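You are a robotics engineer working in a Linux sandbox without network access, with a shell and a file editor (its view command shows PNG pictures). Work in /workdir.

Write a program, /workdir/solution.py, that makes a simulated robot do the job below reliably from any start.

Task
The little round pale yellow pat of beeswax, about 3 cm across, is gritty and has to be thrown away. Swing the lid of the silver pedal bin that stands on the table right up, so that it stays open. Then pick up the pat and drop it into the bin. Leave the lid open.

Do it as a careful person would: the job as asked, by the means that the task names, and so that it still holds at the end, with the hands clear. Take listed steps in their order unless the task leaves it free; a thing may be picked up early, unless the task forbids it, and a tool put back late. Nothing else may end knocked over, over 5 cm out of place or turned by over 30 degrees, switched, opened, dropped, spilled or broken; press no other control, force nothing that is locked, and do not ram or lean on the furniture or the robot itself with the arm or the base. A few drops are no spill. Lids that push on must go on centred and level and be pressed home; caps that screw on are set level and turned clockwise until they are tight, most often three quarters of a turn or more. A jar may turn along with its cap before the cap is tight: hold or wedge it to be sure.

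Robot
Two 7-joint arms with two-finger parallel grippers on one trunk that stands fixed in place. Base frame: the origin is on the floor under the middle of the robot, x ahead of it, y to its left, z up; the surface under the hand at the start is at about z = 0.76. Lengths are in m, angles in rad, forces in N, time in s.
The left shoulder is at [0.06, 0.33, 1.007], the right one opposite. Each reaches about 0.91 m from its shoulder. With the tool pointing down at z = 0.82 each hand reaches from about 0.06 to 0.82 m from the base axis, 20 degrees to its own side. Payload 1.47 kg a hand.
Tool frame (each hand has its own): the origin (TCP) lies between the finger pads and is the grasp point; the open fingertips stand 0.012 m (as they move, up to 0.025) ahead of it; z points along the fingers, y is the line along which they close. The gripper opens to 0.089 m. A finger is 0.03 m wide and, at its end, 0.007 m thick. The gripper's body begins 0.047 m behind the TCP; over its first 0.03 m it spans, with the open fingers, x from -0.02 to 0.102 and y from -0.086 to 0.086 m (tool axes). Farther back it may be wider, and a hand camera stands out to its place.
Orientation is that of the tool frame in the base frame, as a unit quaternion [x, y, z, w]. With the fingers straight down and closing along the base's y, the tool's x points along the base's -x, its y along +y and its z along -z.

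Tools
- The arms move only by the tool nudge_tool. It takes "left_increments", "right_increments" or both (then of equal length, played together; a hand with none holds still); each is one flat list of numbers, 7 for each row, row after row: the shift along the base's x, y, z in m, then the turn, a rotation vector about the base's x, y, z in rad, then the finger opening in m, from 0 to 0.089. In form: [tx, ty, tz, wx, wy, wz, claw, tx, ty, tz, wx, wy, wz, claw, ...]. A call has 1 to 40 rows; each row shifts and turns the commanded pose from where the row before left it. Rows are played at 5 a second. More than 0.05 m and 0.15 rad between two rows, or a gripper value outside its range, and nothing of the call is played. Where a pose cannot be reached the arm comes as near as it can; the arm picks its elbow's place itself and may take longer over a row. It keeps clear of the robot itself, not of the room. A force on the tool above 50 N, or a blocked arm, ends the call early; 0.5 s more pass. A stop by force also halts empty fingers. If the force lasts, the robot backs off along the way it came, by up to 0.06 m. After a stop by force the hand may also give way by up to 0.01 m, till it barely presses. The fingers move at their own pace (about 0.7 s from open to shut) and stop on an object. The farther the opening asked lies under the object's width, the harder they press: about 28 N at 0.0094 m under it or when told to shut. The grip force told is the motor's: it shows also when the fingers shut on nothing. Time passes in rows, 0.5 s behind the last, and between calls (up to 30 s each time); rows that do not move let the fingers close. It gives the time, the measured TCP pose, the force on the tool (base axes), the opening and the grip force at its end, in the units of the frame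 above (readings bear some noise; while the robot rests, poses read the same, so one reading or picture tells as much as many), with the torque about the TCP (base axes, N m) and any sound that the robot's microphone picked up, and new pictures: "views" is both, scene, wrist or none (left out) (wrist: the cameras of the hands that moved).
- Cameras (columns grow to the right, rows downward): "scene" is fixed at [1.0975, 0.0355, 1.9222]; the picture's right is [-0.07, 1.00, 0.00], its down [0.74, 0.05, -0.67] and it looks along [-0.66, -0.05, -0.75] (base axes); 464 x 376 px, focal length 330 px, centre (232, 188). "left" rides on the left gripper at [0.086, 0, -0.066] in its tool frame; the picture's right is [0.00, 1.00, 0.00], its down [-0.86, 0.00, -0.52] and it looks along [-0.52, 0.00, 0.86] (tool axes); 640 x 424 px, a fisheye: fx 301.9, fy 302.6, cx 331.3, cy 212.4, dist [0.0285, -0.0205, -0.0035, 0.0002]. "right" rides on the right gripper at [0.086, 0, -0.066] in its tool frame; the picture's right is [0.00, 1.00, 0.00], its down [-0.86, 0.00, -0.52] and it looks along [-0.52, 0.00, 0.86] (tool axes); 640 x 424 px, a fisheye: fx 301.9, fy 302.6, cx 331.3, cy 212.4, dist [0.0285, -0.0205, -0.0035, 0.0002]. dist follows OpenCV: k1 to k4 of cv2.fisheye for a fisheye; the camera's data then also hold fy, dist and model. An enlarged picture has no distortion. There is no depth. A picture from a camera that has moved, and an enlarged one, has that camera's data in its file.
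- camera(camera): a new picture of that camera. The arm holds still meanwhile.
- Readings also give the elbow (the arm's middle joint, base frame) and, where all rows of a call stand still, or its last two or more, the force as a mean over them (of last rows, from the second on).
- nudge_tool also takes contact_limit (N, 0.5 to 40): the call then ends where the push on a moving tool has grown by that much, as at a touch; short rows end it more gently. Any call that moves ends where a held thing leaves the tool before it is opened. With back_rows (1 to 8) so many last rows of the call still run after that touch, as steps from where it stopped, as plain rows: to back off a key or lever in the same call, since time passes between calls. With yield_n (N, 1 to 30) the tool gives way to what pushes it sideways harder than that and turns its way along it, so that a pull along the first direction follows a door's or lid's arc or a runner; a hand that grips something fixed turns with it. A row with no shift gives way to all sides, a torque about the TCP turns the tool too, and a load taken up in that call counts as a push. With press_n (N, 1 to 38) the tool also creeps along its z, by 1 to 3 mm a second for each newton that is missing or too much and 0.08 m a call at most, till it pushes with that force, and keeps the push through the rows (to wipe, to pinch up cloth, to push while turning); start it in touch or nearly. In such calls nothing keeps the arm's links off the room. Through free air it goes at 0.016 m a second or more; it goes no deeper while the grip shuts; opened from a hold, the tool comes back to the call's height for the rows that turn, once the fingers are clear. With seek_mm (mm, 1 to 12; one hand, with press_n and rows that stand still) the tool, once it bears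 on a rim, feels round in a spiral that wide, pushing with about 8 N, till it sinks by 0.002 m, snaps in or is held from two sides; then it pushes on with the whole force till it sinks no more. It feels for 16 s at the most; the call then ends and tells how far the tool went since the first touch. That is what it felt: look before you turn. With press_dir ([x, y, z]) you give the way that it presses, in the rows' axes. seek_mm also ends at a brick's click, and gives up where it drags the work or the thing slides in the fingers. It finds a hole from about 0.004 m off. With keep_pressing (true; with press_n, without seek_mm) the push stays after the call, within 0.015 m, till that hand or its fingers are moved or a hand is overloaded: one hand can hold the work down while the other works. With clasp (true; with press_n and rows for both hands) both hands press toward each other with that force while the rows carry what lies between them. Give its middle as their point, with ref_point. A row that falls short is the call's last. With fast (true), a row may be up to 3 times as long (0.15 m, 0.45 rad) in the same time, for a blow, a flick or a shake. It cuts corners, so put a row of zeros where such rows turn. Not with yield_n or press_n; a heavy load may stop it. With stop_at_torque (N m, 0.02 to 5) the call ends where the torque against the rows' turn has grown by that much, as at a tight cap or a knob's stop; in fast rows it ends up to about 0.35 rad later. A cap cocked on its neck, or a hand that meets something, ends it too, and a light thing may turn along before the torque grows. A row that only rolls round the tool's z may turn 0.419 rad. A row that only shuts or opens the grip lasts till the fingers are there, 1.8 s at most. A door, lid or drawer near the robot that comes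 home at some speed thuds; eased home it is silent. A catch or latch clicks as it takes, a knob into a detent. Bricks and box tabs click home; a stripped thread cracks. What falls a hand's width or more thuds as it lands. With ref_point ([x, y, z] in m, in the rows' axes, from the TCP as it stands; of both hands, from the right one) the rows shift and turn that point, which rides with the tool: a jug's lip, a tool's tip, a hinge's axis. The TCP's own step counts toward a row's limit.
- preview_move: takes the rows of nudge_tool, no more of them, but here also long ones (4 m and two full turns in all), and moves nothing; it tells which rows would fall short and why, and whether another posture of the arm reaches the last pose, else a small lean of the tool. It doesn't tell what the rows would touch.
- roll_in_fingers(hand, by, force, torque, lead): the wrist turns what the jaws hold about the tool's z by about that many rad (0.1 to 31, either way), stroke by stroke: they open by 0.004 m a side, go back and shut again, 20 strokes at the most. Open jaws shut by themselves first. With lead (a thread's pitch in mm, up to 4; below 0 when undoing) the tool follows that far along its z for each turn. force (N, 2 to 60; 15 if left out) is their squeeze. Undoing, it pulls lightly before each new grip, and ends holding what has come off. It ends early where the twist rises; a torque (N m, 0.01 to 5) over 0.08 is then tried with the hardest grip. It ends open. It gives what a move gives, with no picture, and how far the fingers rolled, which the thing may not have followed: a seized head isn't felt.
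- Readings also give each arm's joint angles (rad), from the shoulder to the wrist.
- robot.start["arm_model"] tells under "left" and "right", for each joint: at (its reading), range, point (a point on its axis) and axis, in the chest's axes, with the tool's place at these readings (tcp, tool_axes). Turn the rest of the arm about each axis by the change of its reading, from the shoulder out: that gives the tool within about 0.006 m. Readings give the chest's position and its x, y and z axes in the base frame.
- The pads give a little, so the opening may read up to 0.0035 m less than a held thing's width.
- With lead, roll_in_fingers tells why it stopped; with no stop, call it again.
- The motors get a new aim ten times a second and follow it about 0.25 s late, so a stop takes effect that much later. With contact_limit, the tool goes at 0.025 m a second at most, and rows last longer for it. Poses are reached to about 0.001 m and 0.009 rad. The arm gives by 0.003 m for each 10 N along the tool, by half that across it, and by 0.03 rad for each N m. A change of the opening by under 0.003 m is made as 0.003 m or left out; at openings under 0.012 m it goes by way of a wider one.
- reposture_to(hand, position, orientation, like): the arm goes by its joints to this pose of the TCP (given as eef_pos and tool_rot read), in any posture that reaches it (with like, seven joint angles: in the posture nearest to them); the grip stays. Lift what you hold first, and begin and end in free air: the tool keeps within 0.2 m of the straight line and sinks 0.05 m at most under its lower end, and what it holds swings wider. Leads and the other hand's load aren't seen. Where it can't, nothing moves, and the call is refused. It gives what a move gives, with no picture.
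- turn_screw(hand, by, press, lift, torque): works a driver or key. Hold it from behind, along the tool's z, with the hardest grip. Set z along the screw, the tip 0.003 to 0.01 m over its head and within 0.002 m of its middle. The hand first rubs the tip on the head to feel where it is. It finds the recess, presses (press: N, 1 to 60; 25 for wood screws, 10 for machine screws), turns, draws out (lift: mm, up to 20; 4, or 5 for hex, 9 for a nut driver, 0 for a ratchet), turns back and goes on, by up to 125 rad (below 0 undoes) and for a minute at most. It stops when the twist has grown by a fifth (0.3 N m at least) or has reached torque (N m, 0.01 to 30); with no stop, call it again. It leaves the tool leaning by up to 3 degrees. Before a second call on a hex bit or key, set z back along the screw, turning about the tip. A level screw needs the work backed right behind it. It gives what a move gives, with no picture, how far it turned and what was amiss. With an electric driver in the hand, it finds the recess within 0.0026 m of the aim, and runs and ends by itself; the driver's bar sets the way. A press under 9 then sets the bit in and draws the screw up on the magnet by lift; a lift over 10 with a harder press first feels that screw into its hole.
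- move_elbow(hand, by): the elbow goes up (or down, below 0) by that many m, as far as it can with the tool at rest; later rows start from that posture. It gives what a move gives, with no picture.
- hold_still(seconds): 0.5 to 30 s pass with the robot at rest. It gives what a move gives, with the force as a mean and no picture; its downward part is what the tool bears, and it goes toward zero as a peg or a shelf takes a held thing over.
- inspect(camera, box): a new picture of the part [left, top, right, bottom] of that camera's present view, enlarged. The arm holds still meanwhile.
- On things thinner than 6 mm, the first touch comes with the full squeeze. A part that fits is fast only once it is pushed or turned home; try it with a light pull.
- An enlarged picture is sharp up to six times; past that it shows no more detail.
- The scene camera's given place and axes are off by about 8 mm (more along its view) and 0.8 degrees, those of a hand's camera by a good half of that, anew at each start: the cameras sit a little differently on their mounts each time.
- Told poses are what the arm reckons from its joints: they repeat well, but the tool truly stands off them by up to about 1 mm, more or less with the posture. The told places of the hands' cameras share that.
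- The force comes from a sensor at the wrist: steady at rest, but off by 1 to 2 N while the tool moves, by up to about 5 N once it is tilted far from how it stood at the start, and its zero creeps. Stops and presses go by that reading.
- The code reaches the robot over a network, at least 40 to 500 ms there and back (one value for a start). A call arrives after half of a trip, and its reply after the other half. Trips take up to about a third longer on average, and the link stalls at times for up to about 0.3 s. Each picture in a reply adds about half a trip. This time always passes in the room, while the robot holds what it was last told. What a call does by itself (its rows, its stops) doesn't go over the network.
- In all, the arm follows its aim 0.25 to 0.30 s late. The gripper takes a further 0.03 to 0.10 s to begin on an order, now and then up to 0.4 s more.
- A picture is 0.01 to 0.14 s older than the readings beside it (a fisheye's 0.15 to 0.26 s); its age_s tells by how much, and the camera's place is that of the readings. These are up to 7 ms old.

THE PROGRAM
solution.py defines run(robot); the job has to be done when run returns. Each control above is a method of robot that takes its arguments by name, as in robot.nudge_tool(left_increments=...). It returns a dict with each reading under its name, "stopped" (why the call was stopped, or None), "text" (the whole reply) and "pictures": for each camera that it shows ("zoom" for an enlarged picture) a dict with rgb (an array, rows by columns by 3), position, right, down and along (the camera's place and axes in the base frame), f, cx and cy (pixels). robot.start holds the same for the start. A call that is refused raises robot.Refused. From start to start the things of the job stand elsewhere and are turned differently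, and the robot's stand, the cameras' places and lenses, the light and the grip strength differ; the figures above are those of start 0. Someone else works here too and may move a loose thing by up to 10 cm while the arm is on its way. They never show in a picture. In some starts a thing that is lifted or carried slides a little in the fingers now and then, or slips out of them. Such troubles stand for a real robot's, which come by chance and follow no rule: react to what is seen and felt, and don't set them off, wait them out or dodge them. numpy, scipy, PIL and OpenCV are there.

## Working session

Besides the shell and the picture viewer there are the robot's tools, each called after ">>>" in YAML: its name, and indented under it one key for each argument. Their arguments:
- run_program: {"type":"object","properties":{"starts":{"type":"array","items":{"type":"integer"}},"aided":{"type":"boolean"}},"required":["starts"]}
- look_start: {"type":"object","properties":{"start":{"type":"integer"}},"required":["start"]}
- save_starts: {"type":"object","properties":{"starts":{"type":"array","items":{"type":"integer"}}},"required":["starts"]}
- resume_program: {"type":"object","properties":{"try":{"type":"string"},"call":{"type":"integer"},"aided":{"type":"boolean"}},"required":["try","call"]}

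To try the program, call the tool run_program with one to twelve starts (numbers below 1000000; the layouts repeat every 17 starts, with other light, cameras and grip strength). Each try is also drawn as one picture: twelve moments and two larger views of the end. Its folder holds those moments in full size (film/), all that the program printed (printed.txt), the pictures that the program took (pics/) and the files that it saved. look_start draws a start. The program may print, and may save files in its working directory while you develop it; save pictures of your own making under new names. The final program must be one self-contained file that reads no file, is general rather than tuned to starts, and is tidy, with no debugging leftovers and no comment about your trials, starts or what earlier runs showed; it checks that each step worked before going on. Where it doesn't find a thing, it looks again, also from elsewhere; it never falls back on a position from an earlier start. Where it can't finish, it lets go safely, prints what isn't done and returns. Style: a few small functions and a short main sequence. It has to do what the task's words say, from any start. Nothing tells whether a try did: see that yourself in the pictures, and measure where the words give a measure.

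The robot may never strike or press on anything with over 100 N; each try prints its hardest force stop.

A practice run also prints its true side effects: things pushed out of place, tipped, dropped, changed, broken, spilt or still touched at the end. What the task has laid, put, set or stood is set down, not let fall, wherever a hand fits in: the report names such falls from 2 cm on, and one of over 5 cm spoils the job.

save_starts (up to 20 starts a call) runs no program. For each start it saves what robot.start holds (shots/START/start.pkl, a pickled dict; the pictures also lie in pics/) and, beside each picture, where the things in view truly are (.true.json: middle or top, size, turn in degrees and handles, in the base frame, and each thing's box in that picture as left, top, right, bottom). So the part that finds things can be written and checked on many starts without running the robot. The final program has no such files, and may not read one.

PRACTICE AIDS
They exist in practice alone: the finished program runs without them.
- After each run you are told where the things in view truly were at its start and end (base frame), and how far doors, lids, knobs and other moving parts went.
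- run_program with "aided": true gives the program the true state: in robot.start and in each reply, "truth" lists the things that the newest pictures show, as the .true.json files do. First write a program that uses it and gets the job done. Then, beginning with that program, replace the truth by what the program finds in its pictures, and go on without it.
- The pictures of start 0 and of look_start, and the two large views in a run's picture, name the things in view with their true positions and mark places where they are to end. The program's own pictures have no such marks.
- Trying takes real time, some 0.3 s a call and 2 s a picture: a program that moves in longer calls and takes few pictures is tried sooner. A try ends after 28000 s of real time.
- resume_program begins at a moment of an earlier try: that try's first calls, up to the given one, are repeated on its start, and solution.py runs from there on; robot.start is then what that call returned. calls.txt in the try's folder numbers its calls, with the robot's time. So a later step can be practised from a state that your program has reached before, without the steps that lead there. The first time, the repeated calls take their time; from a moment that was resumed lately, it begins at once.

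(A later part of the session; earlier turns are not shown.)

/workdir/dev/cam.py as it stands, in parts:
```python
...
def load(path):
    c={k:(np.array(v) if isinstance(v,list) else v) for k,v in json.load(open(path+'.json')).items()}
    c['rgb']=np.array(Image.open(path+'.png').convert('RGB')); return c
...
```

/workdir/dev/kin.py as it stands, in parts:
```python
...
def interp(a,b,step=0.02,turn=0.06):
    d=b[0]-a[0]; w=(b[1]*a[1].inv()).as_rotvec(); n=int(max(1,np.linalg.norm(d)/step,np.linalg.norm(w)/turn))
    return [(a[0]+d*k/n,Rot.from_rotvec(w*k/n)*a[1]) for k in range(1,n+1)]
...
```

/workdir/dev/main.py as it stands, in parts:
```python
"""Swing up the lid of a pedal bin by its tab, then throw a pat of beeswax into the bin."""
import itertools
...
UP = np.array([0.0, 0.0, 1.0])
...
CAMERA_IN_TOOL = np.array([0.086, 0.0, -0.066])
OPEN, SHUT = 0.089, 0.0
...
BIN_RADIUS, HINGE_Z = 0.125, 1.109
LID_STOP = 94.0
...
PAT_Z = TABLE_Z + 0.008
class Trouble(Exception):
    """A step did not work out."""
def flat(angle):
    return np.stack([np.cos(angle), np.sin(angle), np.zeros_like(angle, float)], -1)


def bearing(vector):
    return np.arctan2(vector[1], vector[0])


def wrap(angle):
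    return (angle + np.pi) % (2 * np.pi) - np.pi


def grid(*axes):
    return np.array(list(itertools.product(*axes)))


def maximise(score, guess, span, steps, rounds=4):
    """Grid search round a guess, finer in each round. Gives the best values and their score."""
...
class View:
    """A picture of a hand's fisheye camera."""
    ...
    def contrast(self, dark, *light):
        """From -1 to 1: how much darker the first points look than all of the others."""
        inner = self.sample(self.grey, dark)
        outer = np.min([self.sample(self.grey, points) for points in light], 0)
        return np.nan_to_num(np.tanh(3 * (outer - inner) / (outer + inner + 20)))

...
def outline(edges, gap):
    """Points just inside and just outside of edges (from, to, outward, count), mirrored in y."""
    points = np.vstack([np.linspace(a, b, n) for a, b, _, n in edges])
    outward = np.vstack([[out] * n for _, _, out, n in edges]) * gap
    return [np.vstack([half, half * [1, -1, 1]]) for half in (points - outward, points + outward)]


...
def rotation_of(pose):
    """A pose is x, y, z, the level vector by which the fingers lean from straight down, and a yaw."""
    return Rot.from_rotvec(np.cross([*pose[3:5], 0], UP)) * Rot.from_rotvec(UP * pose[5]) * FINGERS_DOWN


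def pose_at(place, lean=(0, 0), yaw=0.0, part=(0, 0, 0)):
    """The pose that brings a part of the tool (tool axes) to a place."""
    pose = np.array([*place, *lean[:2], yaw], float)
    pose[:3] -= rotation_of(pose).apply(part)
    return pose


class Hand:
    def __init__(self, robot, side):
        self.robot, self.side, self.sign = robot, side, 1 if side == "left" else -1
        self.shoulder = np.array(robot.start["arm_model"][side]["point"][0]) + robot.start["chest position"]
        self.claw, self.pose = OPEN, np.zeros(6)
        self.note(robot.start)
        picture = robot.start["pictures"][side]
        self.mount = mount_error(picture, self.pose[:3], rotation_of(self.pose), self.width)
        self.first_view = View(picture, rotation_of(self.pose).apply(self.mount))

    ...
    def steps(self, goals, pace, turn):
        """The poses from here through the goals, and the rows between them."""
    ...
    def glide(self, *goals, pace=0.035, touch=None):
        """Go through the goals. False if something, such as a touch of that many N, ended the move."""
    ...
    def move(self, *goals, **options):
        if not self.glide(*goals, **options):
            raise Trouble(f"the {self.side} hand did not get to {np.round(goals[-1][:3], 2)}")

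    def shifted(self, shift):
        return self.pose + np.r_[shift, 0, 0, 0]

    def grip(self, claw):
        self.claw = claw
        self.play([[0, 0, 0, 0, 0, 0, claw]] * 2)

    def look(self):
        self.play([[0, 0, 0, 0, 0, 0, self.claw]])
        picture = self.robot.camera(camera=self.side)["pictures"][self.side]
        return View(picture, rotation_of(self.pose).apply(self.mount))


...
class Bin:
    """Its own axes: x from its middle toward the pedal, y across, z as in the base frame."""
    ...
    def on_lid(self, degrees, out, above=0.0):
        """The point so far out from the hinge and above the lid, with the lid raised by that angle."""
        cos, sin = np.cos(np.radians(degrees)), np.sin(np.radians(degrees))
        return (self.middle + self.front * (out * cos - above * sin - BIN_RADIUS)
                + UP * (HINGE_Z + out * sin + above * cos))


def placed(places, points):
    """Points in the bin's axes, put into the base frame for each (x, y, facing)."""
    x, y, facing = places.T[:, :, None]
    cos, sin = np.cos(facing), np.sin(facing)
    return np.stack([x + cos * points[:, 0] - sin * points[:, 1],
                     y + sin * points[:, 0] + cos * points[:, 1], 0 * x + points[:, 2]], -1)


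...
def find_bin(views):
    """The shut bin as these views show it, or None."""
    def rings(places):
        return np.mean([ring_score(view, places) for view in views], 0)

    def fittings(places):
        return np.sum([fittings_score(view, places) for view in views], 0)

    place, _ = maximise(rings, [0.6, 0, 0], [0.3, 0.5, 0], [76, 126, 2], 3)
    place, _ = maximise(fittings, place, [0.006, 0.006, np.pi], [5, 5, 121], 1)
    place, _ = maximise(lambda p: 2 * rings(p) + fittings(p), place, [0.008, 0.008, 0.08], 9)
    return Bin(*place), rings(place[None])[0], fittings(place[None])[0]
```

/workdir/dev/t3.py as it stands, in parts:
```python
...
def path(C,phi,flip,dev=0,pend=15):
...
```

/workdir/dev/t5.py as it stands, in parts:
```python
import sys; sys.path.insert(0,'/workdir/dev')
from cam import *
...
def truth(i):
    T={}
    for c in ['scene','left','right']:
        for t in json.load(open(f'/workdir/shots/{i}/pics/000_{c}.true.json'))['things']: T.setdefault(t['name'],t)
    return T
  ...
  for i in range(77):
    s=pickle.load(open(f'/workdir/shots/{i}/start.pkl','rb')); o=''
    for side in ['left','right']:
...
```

```bash
cd /workdir; python3 - <<'E'
s=open('dev/main.py').read()
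s=s.replace('''    return Bin(*place), rings(place[None])[0], fittings(place[None])[0]
''','''    dbg("bin", place, rings(place[None])[0], fittings(place[None])[0])
    return Bin(*place) if rings(place[None])[0] > 0.2 and fittings(place[None])[0] > 0.25 else None


def lid_angle(view, bin_):
    """How far up the lid stands (degrees), from the underside of its tab; 0 if that is not seen."""
    tab = outline([((0.271, 0.004, 0), (0.271, 0.028, 0), (1, 0, 0), 3),
                   ((0.250, 0.004, 0), (0.246, 0.030, 0), (-1, 0, 0), 3),
                   ((0.253, 0.037, 0), (0.265, 0.035, 0), (0, 1, 0), 3)], 0.003)
    across = np.cross(UP, bin_.front)

    def score(tries):
        degrees, aside = tries.T[:, :, None, None]
        return view.contrast(*[bin_.on_lid(degrees, p[:, :1]) + across * (p[:, 1:2] + aside) for p in tab]).mean(1)

    (degrees, _), fit = maximise(score, [80, 0], [25, 0.02], [51, 21], 2)
    dbg("lid", degrees, fit)
    return degrees if fit > 0.3 else 0.0


def find_mouth(view, bin_):
    """The bin, put where its black mouth shows from above, or None."""
    circle = flat(np.linspace(0, 2 * np.pi, 24, endpoint=False))

    def score(places):
        inner, middle, outer = (placed(places, circle * r + UP * 1.105) for r in (0.108, 0.05, 0.135))
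        return (view.contrast(inner, outer) + view.contrast(middle, outer)).mean(1) / 2

    place, fit = maximise(score, bin_.place, [0.12, 0.12, 0], [41, 41, 2], 2)
    dbg("mouth", place, fit)
    return Bin(*place) if fit > 0.35 else None


def clearance(hand, bin_, pose):
    """The least gap between the bin with its raised lid and balls that stand for hand and forearm."""
    balls = np.array([(0, 0, 0.005, 0.02), (0, 0.035, -0.03, 0.03), (0, -0.035, -0.03, 0.03),
                      (0, 0.04, -0.07, 0.04), (0, -0.04, -0.07, 0.04), (0.08, 0, -0.07, 0.03),
                      (0, 0, -0.13, 0.05), (0, 0, -0.19, 0.05), (0, 0, -0.26, 0.05)])
    points = pose[:3] + rotation_of(pose).apply(balls[:, :3])
    to_elbow = hand.shoulder + [0.15, 0.12 * hand.sign, 0.15] - points[-1]
    points = np.vstack([points, points[-1] + np.outer([0.07, 0.15, 0.23], to_elbow / np.linalg.norm(to_elbow))])
    body = np.hypot(np.maximum(np.linalg.norm((points - bin_.middle)[:, :2], axis=1) - BIN_RADIUS, 0),
                    np.maximum(points[:, 2] - HINGE_Z, 0))
    pedal = np.linalg.norm(points - (bin_.middle + bin_.front * 0.14 + UP * 0.79), axis=1) - 0.055
    off_lid = points - bin_.on_lid(LID_STOP, 0.13, 0.018)
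    normal = bin_.on_lid(LID_STOP, 0, 1) - bin_.on_lid(LID_STOP, 0)
    lid = np.hypot(np.maximum(np.linalg.norm(np.cross(off_lid, normal), axis=1) - 0.13, 0),
                   np.maximum(np.abs(off_lid @ normal) - 0.02, 0))
    return (np.min([body, pedal, lid], 0) - [*balls[:, 3], 0.06, 0.05, 0.05]).min()


def travel(hand, bin_, goal):
    """Go to the goal by the shortest way found that stays well clear of the open bin."""
    ways = [[goal]]
    for angle, radius in grid(np.radians(np.arange(30, 200, 15)) * hand.sign, (0.2, 0.25, 0.3, 0.36)):
        place = bin_.middle + flat(angle) * radius + UP * max(hand.pose[2], goal[2])
        ways.append([np.r_[place, (hand.pose[3:] + goal[3:]) / 2], goal])

    def gaps(way):
        return np.array([clearance(hand, bin_, pose) for pose in hand.steps(way, 0.03, 0.3)[0]])

    def cost(way):
        length = np.linalg.norm(np.diff([hand.pose, *way], axis=0)[:, :3], axis=1).sum()
        return length + 5 * np.maximum(0.04 - gaps(way), 0).sum()

    way = min(ways, key=cost)
    dbg("travel", np.round(way, 2).tolist(), gaps(way).min())
    if gaps(way).min() < min(0.0, clearance(hand, bin_, hand.pose)):
        raise Trouble("there is no free way past the bin")
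    hand.move(*way)


# ---------------------------------------------------------------- opening the lid

def rest_pose(hand):
    return pose_at([0.24, 0.46 * hand.sign, 1.23])


def locate_bin(hands):
    """Find the bin from where the hands are, else from other places."""
    bin_ = find_bin([hand.first_view for hand in hands])
    for x, y in ((0.24, 0.46), (0.3, 0.22), (0.42, 0.4)):
        if bin_:
            break
        for hand in hands:
            hand.move(pose_at([x, y * hand.sign, 1.27], (0.2, 0)))
        bin_ = find_bin([hand.look() for hand in hands])
    if not bin_:
        raise Trouble("the bin was not found")
    return bin_


def hook_pose(hand, bin_, degrees, out, above, tilt):
    """The pose, camera uppermost, with the fingertips' upper corner at this point of the lid's axes."""
    inward = bearing(-bin_.front)
    heading = inward + np.clip(wrap(bearing(bin_.middle - hand.shoulder) - inward), -0.3, 0.3)
    return pose_at(bin_.on_lid(degrees, out, above), flat(heading) * np.radians(tilt),
                   heading + np.pi * hand.sign, part=(0.015, 0, 0.025))


def swing_lid(hand, bin_):
    """Put the shut fingertips under the tab, lead the lid up along its arc and ease it onto its stop."""
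    def pose(*where):
        return hook_pose(hand, bin_, *where)

    hand.grip(SHUT)
    hand.move(pose(0, 0.30, 0.03, 55))
    if hand.glide(pose(0, 0.29, -0.025, 55), pose(0, 0.257, -0.025, 55), pace=0.01, touch=4):
        arc = [pose(d, np.interp(d, [4, 14], [0.257, 0.235]), 0, np.interp(d, [35, 85], [55, 75]))
               for d in (0, 4, *range(14, 86, 7))]
        hand.glide(*arc, pace=0.012, touch=10)
        hand.glide(pose(LID_STOP + 2, 0.235, 0, 75), pace=0.002, touch=2.5)
    hand.move(hand.shifted(bin_.front * 0.06), pace=0.015)
    hand.move(hand.shifted(UP * max(0, 1.2 - hand.pose[2])))
    hand.grip(OPEN)


def open_lid(hands, bin_):
    """Gives the bin as last seen, once its lid is seen to stay up."""
    for _ in range(5):
        hand, other = hands if wrap(bearing(-bin_.front)) < -0.35 else hands[::-1]
        other.move(rest_pose(other))
        hand.move(hook_pose(hand, bin_, 0, 0.31, 0.08, 55))
        seen = find_bin([hand.look()]) or find_bin([hand.look(), other.look()]) or bin_
        moved = np.linalg.norm(seen.on_lid(0, 0.26) - bin_.on_lid(0, 0.26)) > 0.03
        bin_ = seen
        if moved:
            continue
        swing_lid(hand, bin_)
        hand.move(hook_pose(hand, bin_, 90, 0.235, -0.12, 75))
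        degrees = lid_angle(hand.look(), bin_)
        hand.move(hook_pose(hand, bin_, 0, 0.30, 0.14, 45))
        if degrees > 88:
            hand.move(rest_pose(hand))
            return bin_
    raise Trouble("the lid could not be swung up")


# ---------------------------------------------------------------- the pat

class Spot:
    """A yellow patch, with how badly its colour, size and shape fit the pat."""

    def __init__(self, points, cell, yellow, red, light):
        self.points, self.middle = points, points.mean(0)
        area = len(points) * cell ** 2
        narrow, wide = np.linalg.eigvalsh(np.cov(points[:, :2].T))
        self.traits = np.array([yellow, red, np.log(light), np.log(area / 5e-4), np.log(wide / narrow) / 2])
        self.misfit = np.linalg.norm((self.traits - [0.35, 0.04, 0.0, 0.0, 0.25]) / [0.08, 0.04, 0.25, 0.25, 0.25])


def plane(middle, half, cell, z=PAT_Z):
    x, y = (np.arange(m - h, m + h, cell) for m, h in zip(middle, half))
    return np.stack(np.broadcast_arrays(x[:, None], y, z), -1)


def tints(colours):
    """Yellowness, redness and lightness of each pixel, against the white of the table."""
    red, green, blue = np.moveaxis(np.log(np.nan_to_num(colours) + 5), -1, 0)
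    maps = np.array([green - blue, red - green, green])
    seen = np.isfinite(colours[..., 0])
    bright = seen & (green > np.percentile(green[seen], 90) - 0.6)
    yellow, red, light = maps - np.median(maps[:, bright], 1)[:, None, None]
    return yellow, red, np.exp(light)


def pat_spots(view, middle=(0.65, 0.1), half=(0.38, 0.7), cell=0.0015):
    """The patches on the table that may be the pat, the likeliest first."""
    points = plane(middle, half, cell)
    colours = cv2.GaussianBlur(view.colours(points), (0, 0), 1.2)
    if np.isfinite(colours).mean() < 0.02:
        return []
    yellow, red, light = tints(colours)
    mask = ndimage.binary_opening((yellow > 0.17) & (red < 0.16) & (light > 0.4), iterations=2)
    labels, _ = ndimage.label(mask)
    spots = []
    for number, box in enumerate(ndimage.find_objects(labels), 1):
        patch = labels[box] == number
        if 1.5e-4 < patch.sum() * cell ** 2 < 20e-4:
            core = ndimage.distance_transform_edt(np.pad(patch, 1))[1:-1, 1:-1]
            core = core >= core.max() / 2
            spots.append(Spot(points[box][patch], cell, *(np.median(m[box][core]) for m in (yellow, red, light))))
    spots.sort(key=lambda spot: spot.misfit)
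    dbg("spots", [(s.middle[:2].round(4).tolist(), s.traits.round(2).tolist(), round(s.misfit, 1)) for s in spots[:3]])
    return [spot for spot in spots if spot.misfit < 4]


def lean_for(hand, bin_, place):
    """A lean that brings a far place into reach and keeps the wrist off a bin close by."""
    out, to_bin = (place - hand.shoulder)[:2], (bin_.middle - place)[:2]
    reach = max(0.0, np.arcsin(min((np.hypot(*out) - 0.635) / 0.258, 1)) - 0.3) if np.hypot(*out) > 0.6 else 0.0
    shy = np.interp(np.hypot(*to_bin), [0.15, 0.26], [0.4, 0])
    return flat(bearing(out)) * reach + flat(bearing(to_bin)) * shy


def crowding(hand, bin_, pose):
    return 100 * max(0.025 - clearance(hand, bin_, pose), 0)


def look_down_on(hand, bin_, place):
    """Bring the camera straight over the pat, following it if it has moved. Gives the view and its spot."""
    for _ in range(4):
        lean = lean_for(hand, bin_, place)
        poses = [pose_at(place + UP * 0.18, lean, hand.sign * yaw, part=CAMERA_IN_TOOL * [0.8, 1, 1])
                 for yaw in np.radians([75, 105, 45, 135, 10, 170, 220, 270])]
        travel(hand, bin_, min(poses, key=lambda pose: crowding(hand, bin_, pose)))
        view = hand.look()
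        spots = pat_spots(view, place, (0.16, 0.16), 0.0006)
        if not spots or np.linalg.norm(spots[0].middle - place) < 0.025:
            break
        place = spots[0].middle
    return view, spots[0] if spots else None


def find_pat(hand, bin_):
    """Look over the table from one place after another, and at each likely patch from close by."""
    for angle, radius in ((95, 0.42), (65, 0.42), (125, 0.36), (90, 0.6)):
        place = bin_.middle + flat(np.radians(angle) * hand.sign) * radius + UP * 1.05
        travel(hand, bin_, pose_at(place, yaw=0.2 * hand.sign * (angle < 90)))
        for guess in pat_spots(hand.look())[:3]:
            view, spot = look_down_on(hand, bin_, guess.middle)
            if spot:
                return view, spot
    raise Trouble("the pat was not found")


def tip_depth(claw):
    """How far the fingertips stand ahead of the TCP at this opening."""
    return np.interp(claw, [0.025, 0.04, 0.06, OPEN], [0.025, 0.024, 0.021, 0.012])


def plan_grasp(hand, bin_, view, spot, failed):
    """The yaw, sideways shift and opening that put the fingertips on the barest ground beside the pat."""
    cell, half = 0.001, 0.06
    points = plane(spot.middle, (half, half), cell)
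    colours = np.log(np.nan_to_num(view.colours(points), nan=128) + 20)
    edges = np.minimum(ndimage.gaussian_gradient_magnitude(colours, (1, 1, 0)).max(2), 0.05)
    own = np.zeros(edges.shape, bool)
    own[tuple(np.clip(np.round((spot.points - points[0, 0])[:, :2] / cell).astype(int), 0, len(own) - 1).T)] = True
    clutter = ndimage.gaussian_filter(edges * ~ndimage.binary_dilation(own, iterations=5), 4)
    lean = lean_for(hand, bin_, spot.middle)

    def option(yaw, shift):
        along, closing = flat(yaw), flat(yaw + np.pi / 2)
        span = (spot.points - spot.middle) @ closing
        width = np.ptp(span)
        middle = spot.middle + along * shift + closing * (span.max() + span.min()) / 2
        pads = grid(np.linspace(-0.015, 0.015, 7), np.outer([-1, 1], width / 2 + np.array([0.005, 0.012])).ravel())
        under = (middle + pads @ [along, closing] - points[0, 0])[:, :2] / cell
        busy = ndimage.map_coordinates(clutter, under.T, order=1, mode="nearest")
        claw = width + 0.011
        pose = pose_at(middle, lean, yaw, part=(0, 0, tip_depth(claw)))
        cost = (60 * (busy.max() + busy.mean()) + 80 * width + 40 * abs(shift) + 4 * abs(lean @ closing)
                + crowding(hand, bin_, pose) + 0.5 * (abs(yaw) > 3)
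                + sum(2 * (abs(np.sin(yaw - old)) < 0.35) for old in failed))
        return cost, pose, claw

    options = [option(*pair) for pair in grid(np.radians(np.arange(-10, 290, 7.5)) * hand.sign, np.linspace(-0.006, 0.006, 7))]
    return min(options, key=lambda entry: entry[0])[1:]


def holds_pat(hand):
    """The fingers are held apart by something, and that is yellow."""
    view, rotation = hand.look(), rotation_of(hand.pose)
    between = hand.pose[:3] + rotation.apply(grid(np.linspace(-0.025, 0.025, 26), np.linspace(-0.004, 0.004, 5), [0.022]))
    red, green, blue = np.log(view.colours(between) + 5).T
    white = np.log(np.median(view.rgb[view.grey > np.percentile(view.grey, 70)], 0) + 5)
    yellow = (green - blue - (white[1] - white[2]) > 0.17) & (red - green - (white[0] - white[1]) < 0.16)
    dbg("holds", hand.width, yellow.mean())
    return hand.width > 0.004 and yellow.mean() > 0.1


def pick_pat(hand, bin_, failed):
    """One try at the pat. True if it hangs in the fingers afterwards."""
    above, spot = find_pat(hand, bin_)
    pose, claw = plan_grasp(hand, bin_, above, spot, failed)
    dbg("grasp", pose, claw)
    hand.claw = claw
    travel(hand, bin_, pose + np.r_[UP * 0.07, 0, 0, 0])
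    hand.move(pose + np.r_[UP * 0.035, 0, 0, 0], pace=0.015)
    spots = pat_spots(hand.look(), spot.middle, (0.1, 0.1), 0.0005)
    held = False
    if spots and np.linalg.norm(spots[0].middle - spot.middle) < 0.015:
        failed.append(pose[5])
        closing = flat(pose[5] + np.pi / 2)
        pose[:3] += closing * (closing @ (spots[0].middle - spot.middle))
        hand.glide(pose + np.r_[UP * 0.015, 0, 0, 0], pace=0.01, touch=3)
        if not hand.glide(pose + np.r_[UP * -0.012, 0, 0, 0], pace=0.002, touch=2):
            hand.move(hand.shifted(UP * 0.0008))
        hand.grip(SHUT)
        hand.glide(hand.shifted(UP * 0.03), pace=0.008)
        held = holds_pat(hand)
        if not held:
            hand.glide(hand.shifted(UP * -0.025), pace=0.005, touch=3)
            hand.grip(claw)
    hand.glide(hand.shifted(UP * (0.9 - hand.pose[2])), pace=0.02)
    return held and hand.width > 0.004


def drop_pose(hand, bin_, z):
    """The pose with the fingertips at that height over the mouth, and the camera looking down into it."""
    inward = bearing(-bin_.front)
    heading = inward + np.clip(wrap(bearing(bin_.middle - hand.shoulder) - inward), -1.2, 1.2)
    return pose_at(bin_.middle + bin_.front * 0.03 + UP * z, flat(heading) * 0.6,
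                   heading + np.pi * hand.sign, part=(0, 0, 0.022))


def throw_away(hand, bin_):
    """Carry the pat low over the table, up beside the bin and over its mouth, and let go there."""
    beside = bin_.middle + flat(1.4 * hand.sign) * 0.3
    travel(hand, bin_, pose_at(beside + UP * 0.9, yaw=np.pi / 2 * hand.sign))
    travel(hand, bin_, pose_at(beside + UP * 1.18, (0.3, 0), 2.4 * hand.sign))
    travel(hand, bin_, drop_pose(hand, bin_, 1.16))
    bin_ = find_mouth(hand.look(), bin_)
    if not bin_:
        raise Trouble("the bin's mouth is not under the hand")
    hand.move(drop_pose(hand, bin_, 1.16))
    hand.move(drop_pose(hand, bin_, 1.095), pace=0.012, touch=5)
    holds_pat(hand)
    hand.grip(0.05)
    hand.move(drop_pose(hand, bin_, 1.16))
    hand.grip(OPEN)
    hand.look()
    travel(hand, bin_, pose_at(beside + UP * 1.18, (0.3, 0), 2.4 * hand.sign))


def run(robot):
    hands = [Hand(robot, side) for side in ("left", "right")]
    bin_ = open_lid(hands, locate_bin(hands))
    hand, failed = hands[0], []
    for _ in range(5):
        hand.grip(OPEN)
        try:
            if pick_pat(hand, bin_, failed):
                throw_away(hand, bin_)
                return
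        except Trouble as trouble:
            print(trouble)
''')
open('dev/main.py','w').write(s)
E
cat > dev/logger.py <<'E'


# ---- practice-only logging
import pickle as _pk, time as _tm
_LOG = []
def dbg(*a):
    print("   #", *[np.round(x, 4).tolist() if isinstance(x, (np.ndarray, float)) else x for x in a])
class _Spy:
    def __init__(s, r):
        s.r, s.start, s.n, s.T = r, r.start, 0, {}
        s.tr(r.start)
    def tr(s, rep):
        for t in rep.get("truth", []):
            if t["name"] in ("bin", "bin lid", "pat of beeswax"):
                v = t["now"] if t["name"] == "bin lid" else (t["centre"], t["yaw"], t["tilt"])
                if s.T.get(t["name"]) != v: print("   TRUE", t["name"], v)
                s.T[t["name"]] = v
    def __getattr__(s, name):
        def call(**k):
            rep = getattr(s.r, name)(**k); s.n += 1
            if name == "nudge_tool":
                h = "left" if "left_increments" in k else "right"
                ex = [l[:150] for l in rep["text"].split("\n") if not l.startswith(("left_", "right_", "chest", "time", "left joints", "right joints"))]
                n = len(k[h + "_increments"]) // 7
                if n > 1 or ex or np.any(k[h + "_increments"][:6]):
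                    print(s.n, rep["time"], h[0], n, rep[h + "_eef_pos"], rep[h + "_contact_force"], rep[h + "_width"], np.round(rep[h + "_joint angles"], 2).tolist(), ex or "")
            s.tr(rep)
            _LOG.append((s.n, name, {a: b for a, b in rep.items() if a not in ("text", "truth")}, dict(s.T)))
            return rep
        return call
_run = run
def run(robot):
    try: _run(_Spy(robot))
    finally: _pk.dump((robot.start, _LOG), open("log.pkl", "wb"))
E
cat > dev/t10.py <<'E'
import sys,time,pickle,json,types; sys.path.insert(0,'/workdir/dev')
import main; from main import *
from t5 import truth
main.dbg=lambda *a:None
E=[];O=[]
for i in range(77):
    s=pickle.load(open(f'/workdir/shots/{i}/start.pkl','rb')); T=truth(i); p=np.array(T['pat of beeswax']['centre'])
    for side in ['left','right']:
        sp=pat_spots(View(s['pictures'][side])); ok=[x for x in sp if np.linalg.norm(x.middle-p)<0.03]
        if side=='left':
            if ok: E.append([*ok[0].traits,ok[0].misfit,sp.index(ok[0])])
            else: print('miss',i)
        O+=[(i,side,(x.middle-p)[:2].round(2).tolist(),x.traits.round(2).tolist(),round(x.misfit,1)) for x in sp if x not in ok]
print(np.percentile(E,[0,5,50,95,100],axis=0).round(2)); print(len(O))
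for o in sorted(O,key=lambda o:o[-1])[:14]: print(o)
E
export MALLOC_MMAP_THRESHOLD_=1000000000 MALLOC_TRIM_THRESHOLD_=1000000000 OMP_NUM_THREADS=1; python3 dev/t10.py | sed 's/np.float64//g'; cat dev/main.py dev/logger.py > solution.py
```

```text
[[ 0.26 -0.02 -0.22 -0.29  0.02  0.56  0.  ]
 [ 0.27  0.02 -0.12 -0.23  0.08  0.66  0.  ]
 [ 0.3   0.03  0.03 -0.09  0.14  0.92  0.  ]
 [ 0.33  0.04  0.19  0.01  0.24  1.6   0.  ]
 [ 0.34  0.05  0.21  0.05  0.26  2.31  0.  ]]
158
(21, 'right', [0.14, 0.33], [0.25, 0.1, 0.09, -0.04, 0.53], (2.2))
(41, 'right', [0.15, 0.35], [0.26, 0.11, 0.04, 0.13, 0.28], (2.2))
(61, 'right', [0.16, 0.34], [0.3, 0.09, 0.09, 0.28, 0.65], (2.4))
(70, 'right', [0.1, -0.2], [0.34, 0.09, 0.09, 0.35, 0.63], (2.4))
(38, 'right', [0.07, -0.59], [0.37, 0.12, -0.15, -0.14, 0.59], (2.5))
(19, 'right', [0.08, -0.59], [0.39, 0.12, -0.05, 0.18, 0.54], (2.6))
(5, 'right', [0.07, -0.59], [0.39, 0.12, -0.08, 0.36, 0.5], (2.7))
(23, 'right', [0.15, 0.31], [0.28, 0.13, -0.07, 0.34, 0.18], (2.7))
(40, 'right', [0.08, -0.58], [0.36, 0.11, -0.24, -0.16, 0.62], (2.7))
(45, 'right', [0.08, -0.58], [0.37, 0.11, -0.21, -0.28, 0.62], (2.7))
(53, 'right', [0.09, -0.59], [0.39, 0.12, -0.03, 0.27, 0.53], (2.7))
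(64, 'right', [0.1, -0.6], [0.42, 0.13, -0.06, -0.1, 0.58], (2.7))
(66, 'right', [0.09, -0.58], [0.36, 0.11, -0.18, 0.35, 0.55], (2.7))
(74, 'right', [0.09, -0.58], [0.38, 0.12, -0.12, -0.21, 0.66], (2.7))
```

>>> run_program:
  starts: [2]
  aided: true

```text
start 2: the program ran to its end; ended at 199 s after 116 calls; force stops 0; side effects: none; picture: runs/008_start2/film.png
truly, at the start (base frame, m): bin lid middle [0.469, 0.002, 1.123], turned to -0.0 degrees (shut 0.0, open 94.0); pat of beeswax middle [0.669, 0.273, 0.769], turned -125.0 degrees; bin middle [0.469, 0.003, 0.932], turned -11.0 degrees
truly, at the end (base frame, m): bin lid middle [0.496, 0.148, 1.234], turned to 94.0 degrees (shut 0.0, open 94.0); pat of beeswax middle [0.476, -0.022, 0.788], turned -154.0 degrees; bin middle [0.469, 0.003, 0.932], turned -11.0 degrees; padauk pipe bowl middle [0.663, 0.382, 0.776], turned -175.0 degrees; head of the work lamp middle [0.95, 0.366, 1.17], turned to 0.0 degrees (shut -30.0, open 20.0); padauk pipe stem middle [0.702, 0.321, 0.776], turned 86.0 degrees; oblong dish middle [0.678, 0.354, 0.769], turned -87.0 degrees
truly, parts that move: bin lid turns from 0 (shut) to 94 (open) degrees: -0 at the start, -0 to 94 on the way, 94 at the end; bin pedal turns from 0 (shut) to 6 (open) degrees: -0 at the start, -0 to -0 on the way, -0 at the end; head of the work lamp turns from -30 (shut) to 20 (open) degrees: 0 at the start, 0 to 0 on the way, 0 at the end; left eye shield of the buffer turns from 0 (shut) to 95 (open) degrees: -0 at the start, -0 to -0 on the way, -0 at the end
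 on the row's line, as far along as t"]
96 165.3 l 1 [0.6109, 0.302, 0.7872] [-0.3, 0.2, 0.5] 0.0308 [2.16, -1.66, -1.44, 1.79, -1.62, 1.72, -2.26] 
   TRUE pat of beeswax ([0.608, 0.301, 0.765], 12.0, 0)
97 166.5 l 2 [0.611, 0.3021, 0.7873] [-0.2, 0.0, 0.7] 0.0204 [2.16, -1.66, -1.44, 1.79, -1.62, 1.72, -2.26] 
   TRUE pat of beeswax ([0.608, 0.3, 0.765], 12.0, 0)
98 168.0 l 4 [0.6107, 0.3017, 0.8171] [-0.3, 0.2, 0.5] 0.0204 [2.16, -1.61, -1.4, 1.78, -1.57, 1.75, -2.26] 
   TRUE pat of beeswax ([0.608, 0.3, 0.794], 12.0, 0)
   # holds 0.0204 0.3231
101 170.6 l 5 [0.6106, 0.3017, 0.8997] [-0.4, 0.5, 0.4] 0.0204 [2.21, -1.5, -1.28, 1.7, -1.46, 1.85, -2.26] 
   TRUE pat of beeswax ([0.608, 0.3, 0.877], 12.0, 0)
   # travel [[0.52, 0.3, 0.9, 0.0, 0.0, 1.57]] 0.0666
102 174.3 l 13 [0.5235, 0.3009, 0.8999] [-0.1, -0.1, 0.7] 0.0204 [1.97, -1.49, -1.25, 2.06, -1.35, 1.81, -0.64] 
   TRUE pat of beeswax ([0.524, 0.298, 0.877], 97.0, 0)
   # travel [[0.52, 0.3, 1.18, 0.3, 0.0, 2.4]] 0.0386
103 177.3 l 10 [0.5231, 0.3003, 1.1804] [0.2, 0.1, 0.4] 0.0204 [1.99, -1.07, -0.84, 1.69, -1.13, 1.92, 0.08] 
   TRUE pat of beeswax ([0.532, 0.298, 1.159], 143.0, 17)
   # travel [[0.22, 0.26, 1.18, 0.45, 0.05, 2.86], [0.45, -0.03, 1.18, 0.59, 0.11, 3.32]] 0.0093
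104 182.3 l 20 [0.4562, -0.0257, 1.1782] [0.3, 0.3, 0.6] 0.0204 [1.57, -0.05, -0.6, 1.65, -0.59, 1.3, 1.23] 
   TRUE pat of beeswax ([0.47, -0.023, 1.161], -162.0, 34)
   TRUE pat of beeswax ([0.469, -0.024, 1.161], -162.0, 34)
   # mouth [0.4785, 0.008, -1.7629] 0.7876153
107 184.2 l 1 [0.4605, -0.023, 1.1781] [0.0, 0.4, 0.7] 0.0204 [1.56, -0.04, -0.61, 1.64, -0.59, 1.3, 1.23] 
   TRUE pat of beeswax ([0.474, -0.021, 1.161], -161.0, 34)
108 187.4 l 6 [0.461, -0.0232, 1.1129] [-0.3, 0.0, 0.5] 0.0204 [1.53, -0.06, -0.59, 1.84, -0.63, 1.15, 1.33] 
   TRUE pat of beeswax ([0.475, -0.021, 1.096], -161.0, 34)
   # holds 0.0204 0.3615
111 189.6 l 2 [0.4609, -0.0235, 1.1131] [-0.2, 0.1, 0.3] 0.05 [1.53, -0.06, -0.59, 1.83, -0.63, 1.16, 1.32] ['heard: thud']
   TRUE pat of beeswax ([0.476, -0.022, 0.788], -154.0, 0)
112 190.6 l 2 [0.4599, -0.0241, 1.1778] [-0.1, 0.3, 0.3] 0.05 [1.52, -0.04, -0.56, 1.64, -0.57, 1.31, 1.22] 
113 192.1 l 2 [0.4601, -0.0241, 1.1776] [0.0, 0.1, 0.6] 0.0888 [1.52, -0.04, -0.56, 1.64, -0.57, 1.3, 1.22] 
   # travel [[0.22, 0.26, 1.18, 0.44, 0.05, 2.86], [0.52, 0.3, 1.18, 0.3, 0.0, 2.4]] 0.0082
116 198.9 l 20 [0.5229, 0.301, 1.1801] [0.1, 0.2, 0.7] 0.0888 [1.98, -1.07, -0.85, 1.69, -1.13, 1.92, 0.08]
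```

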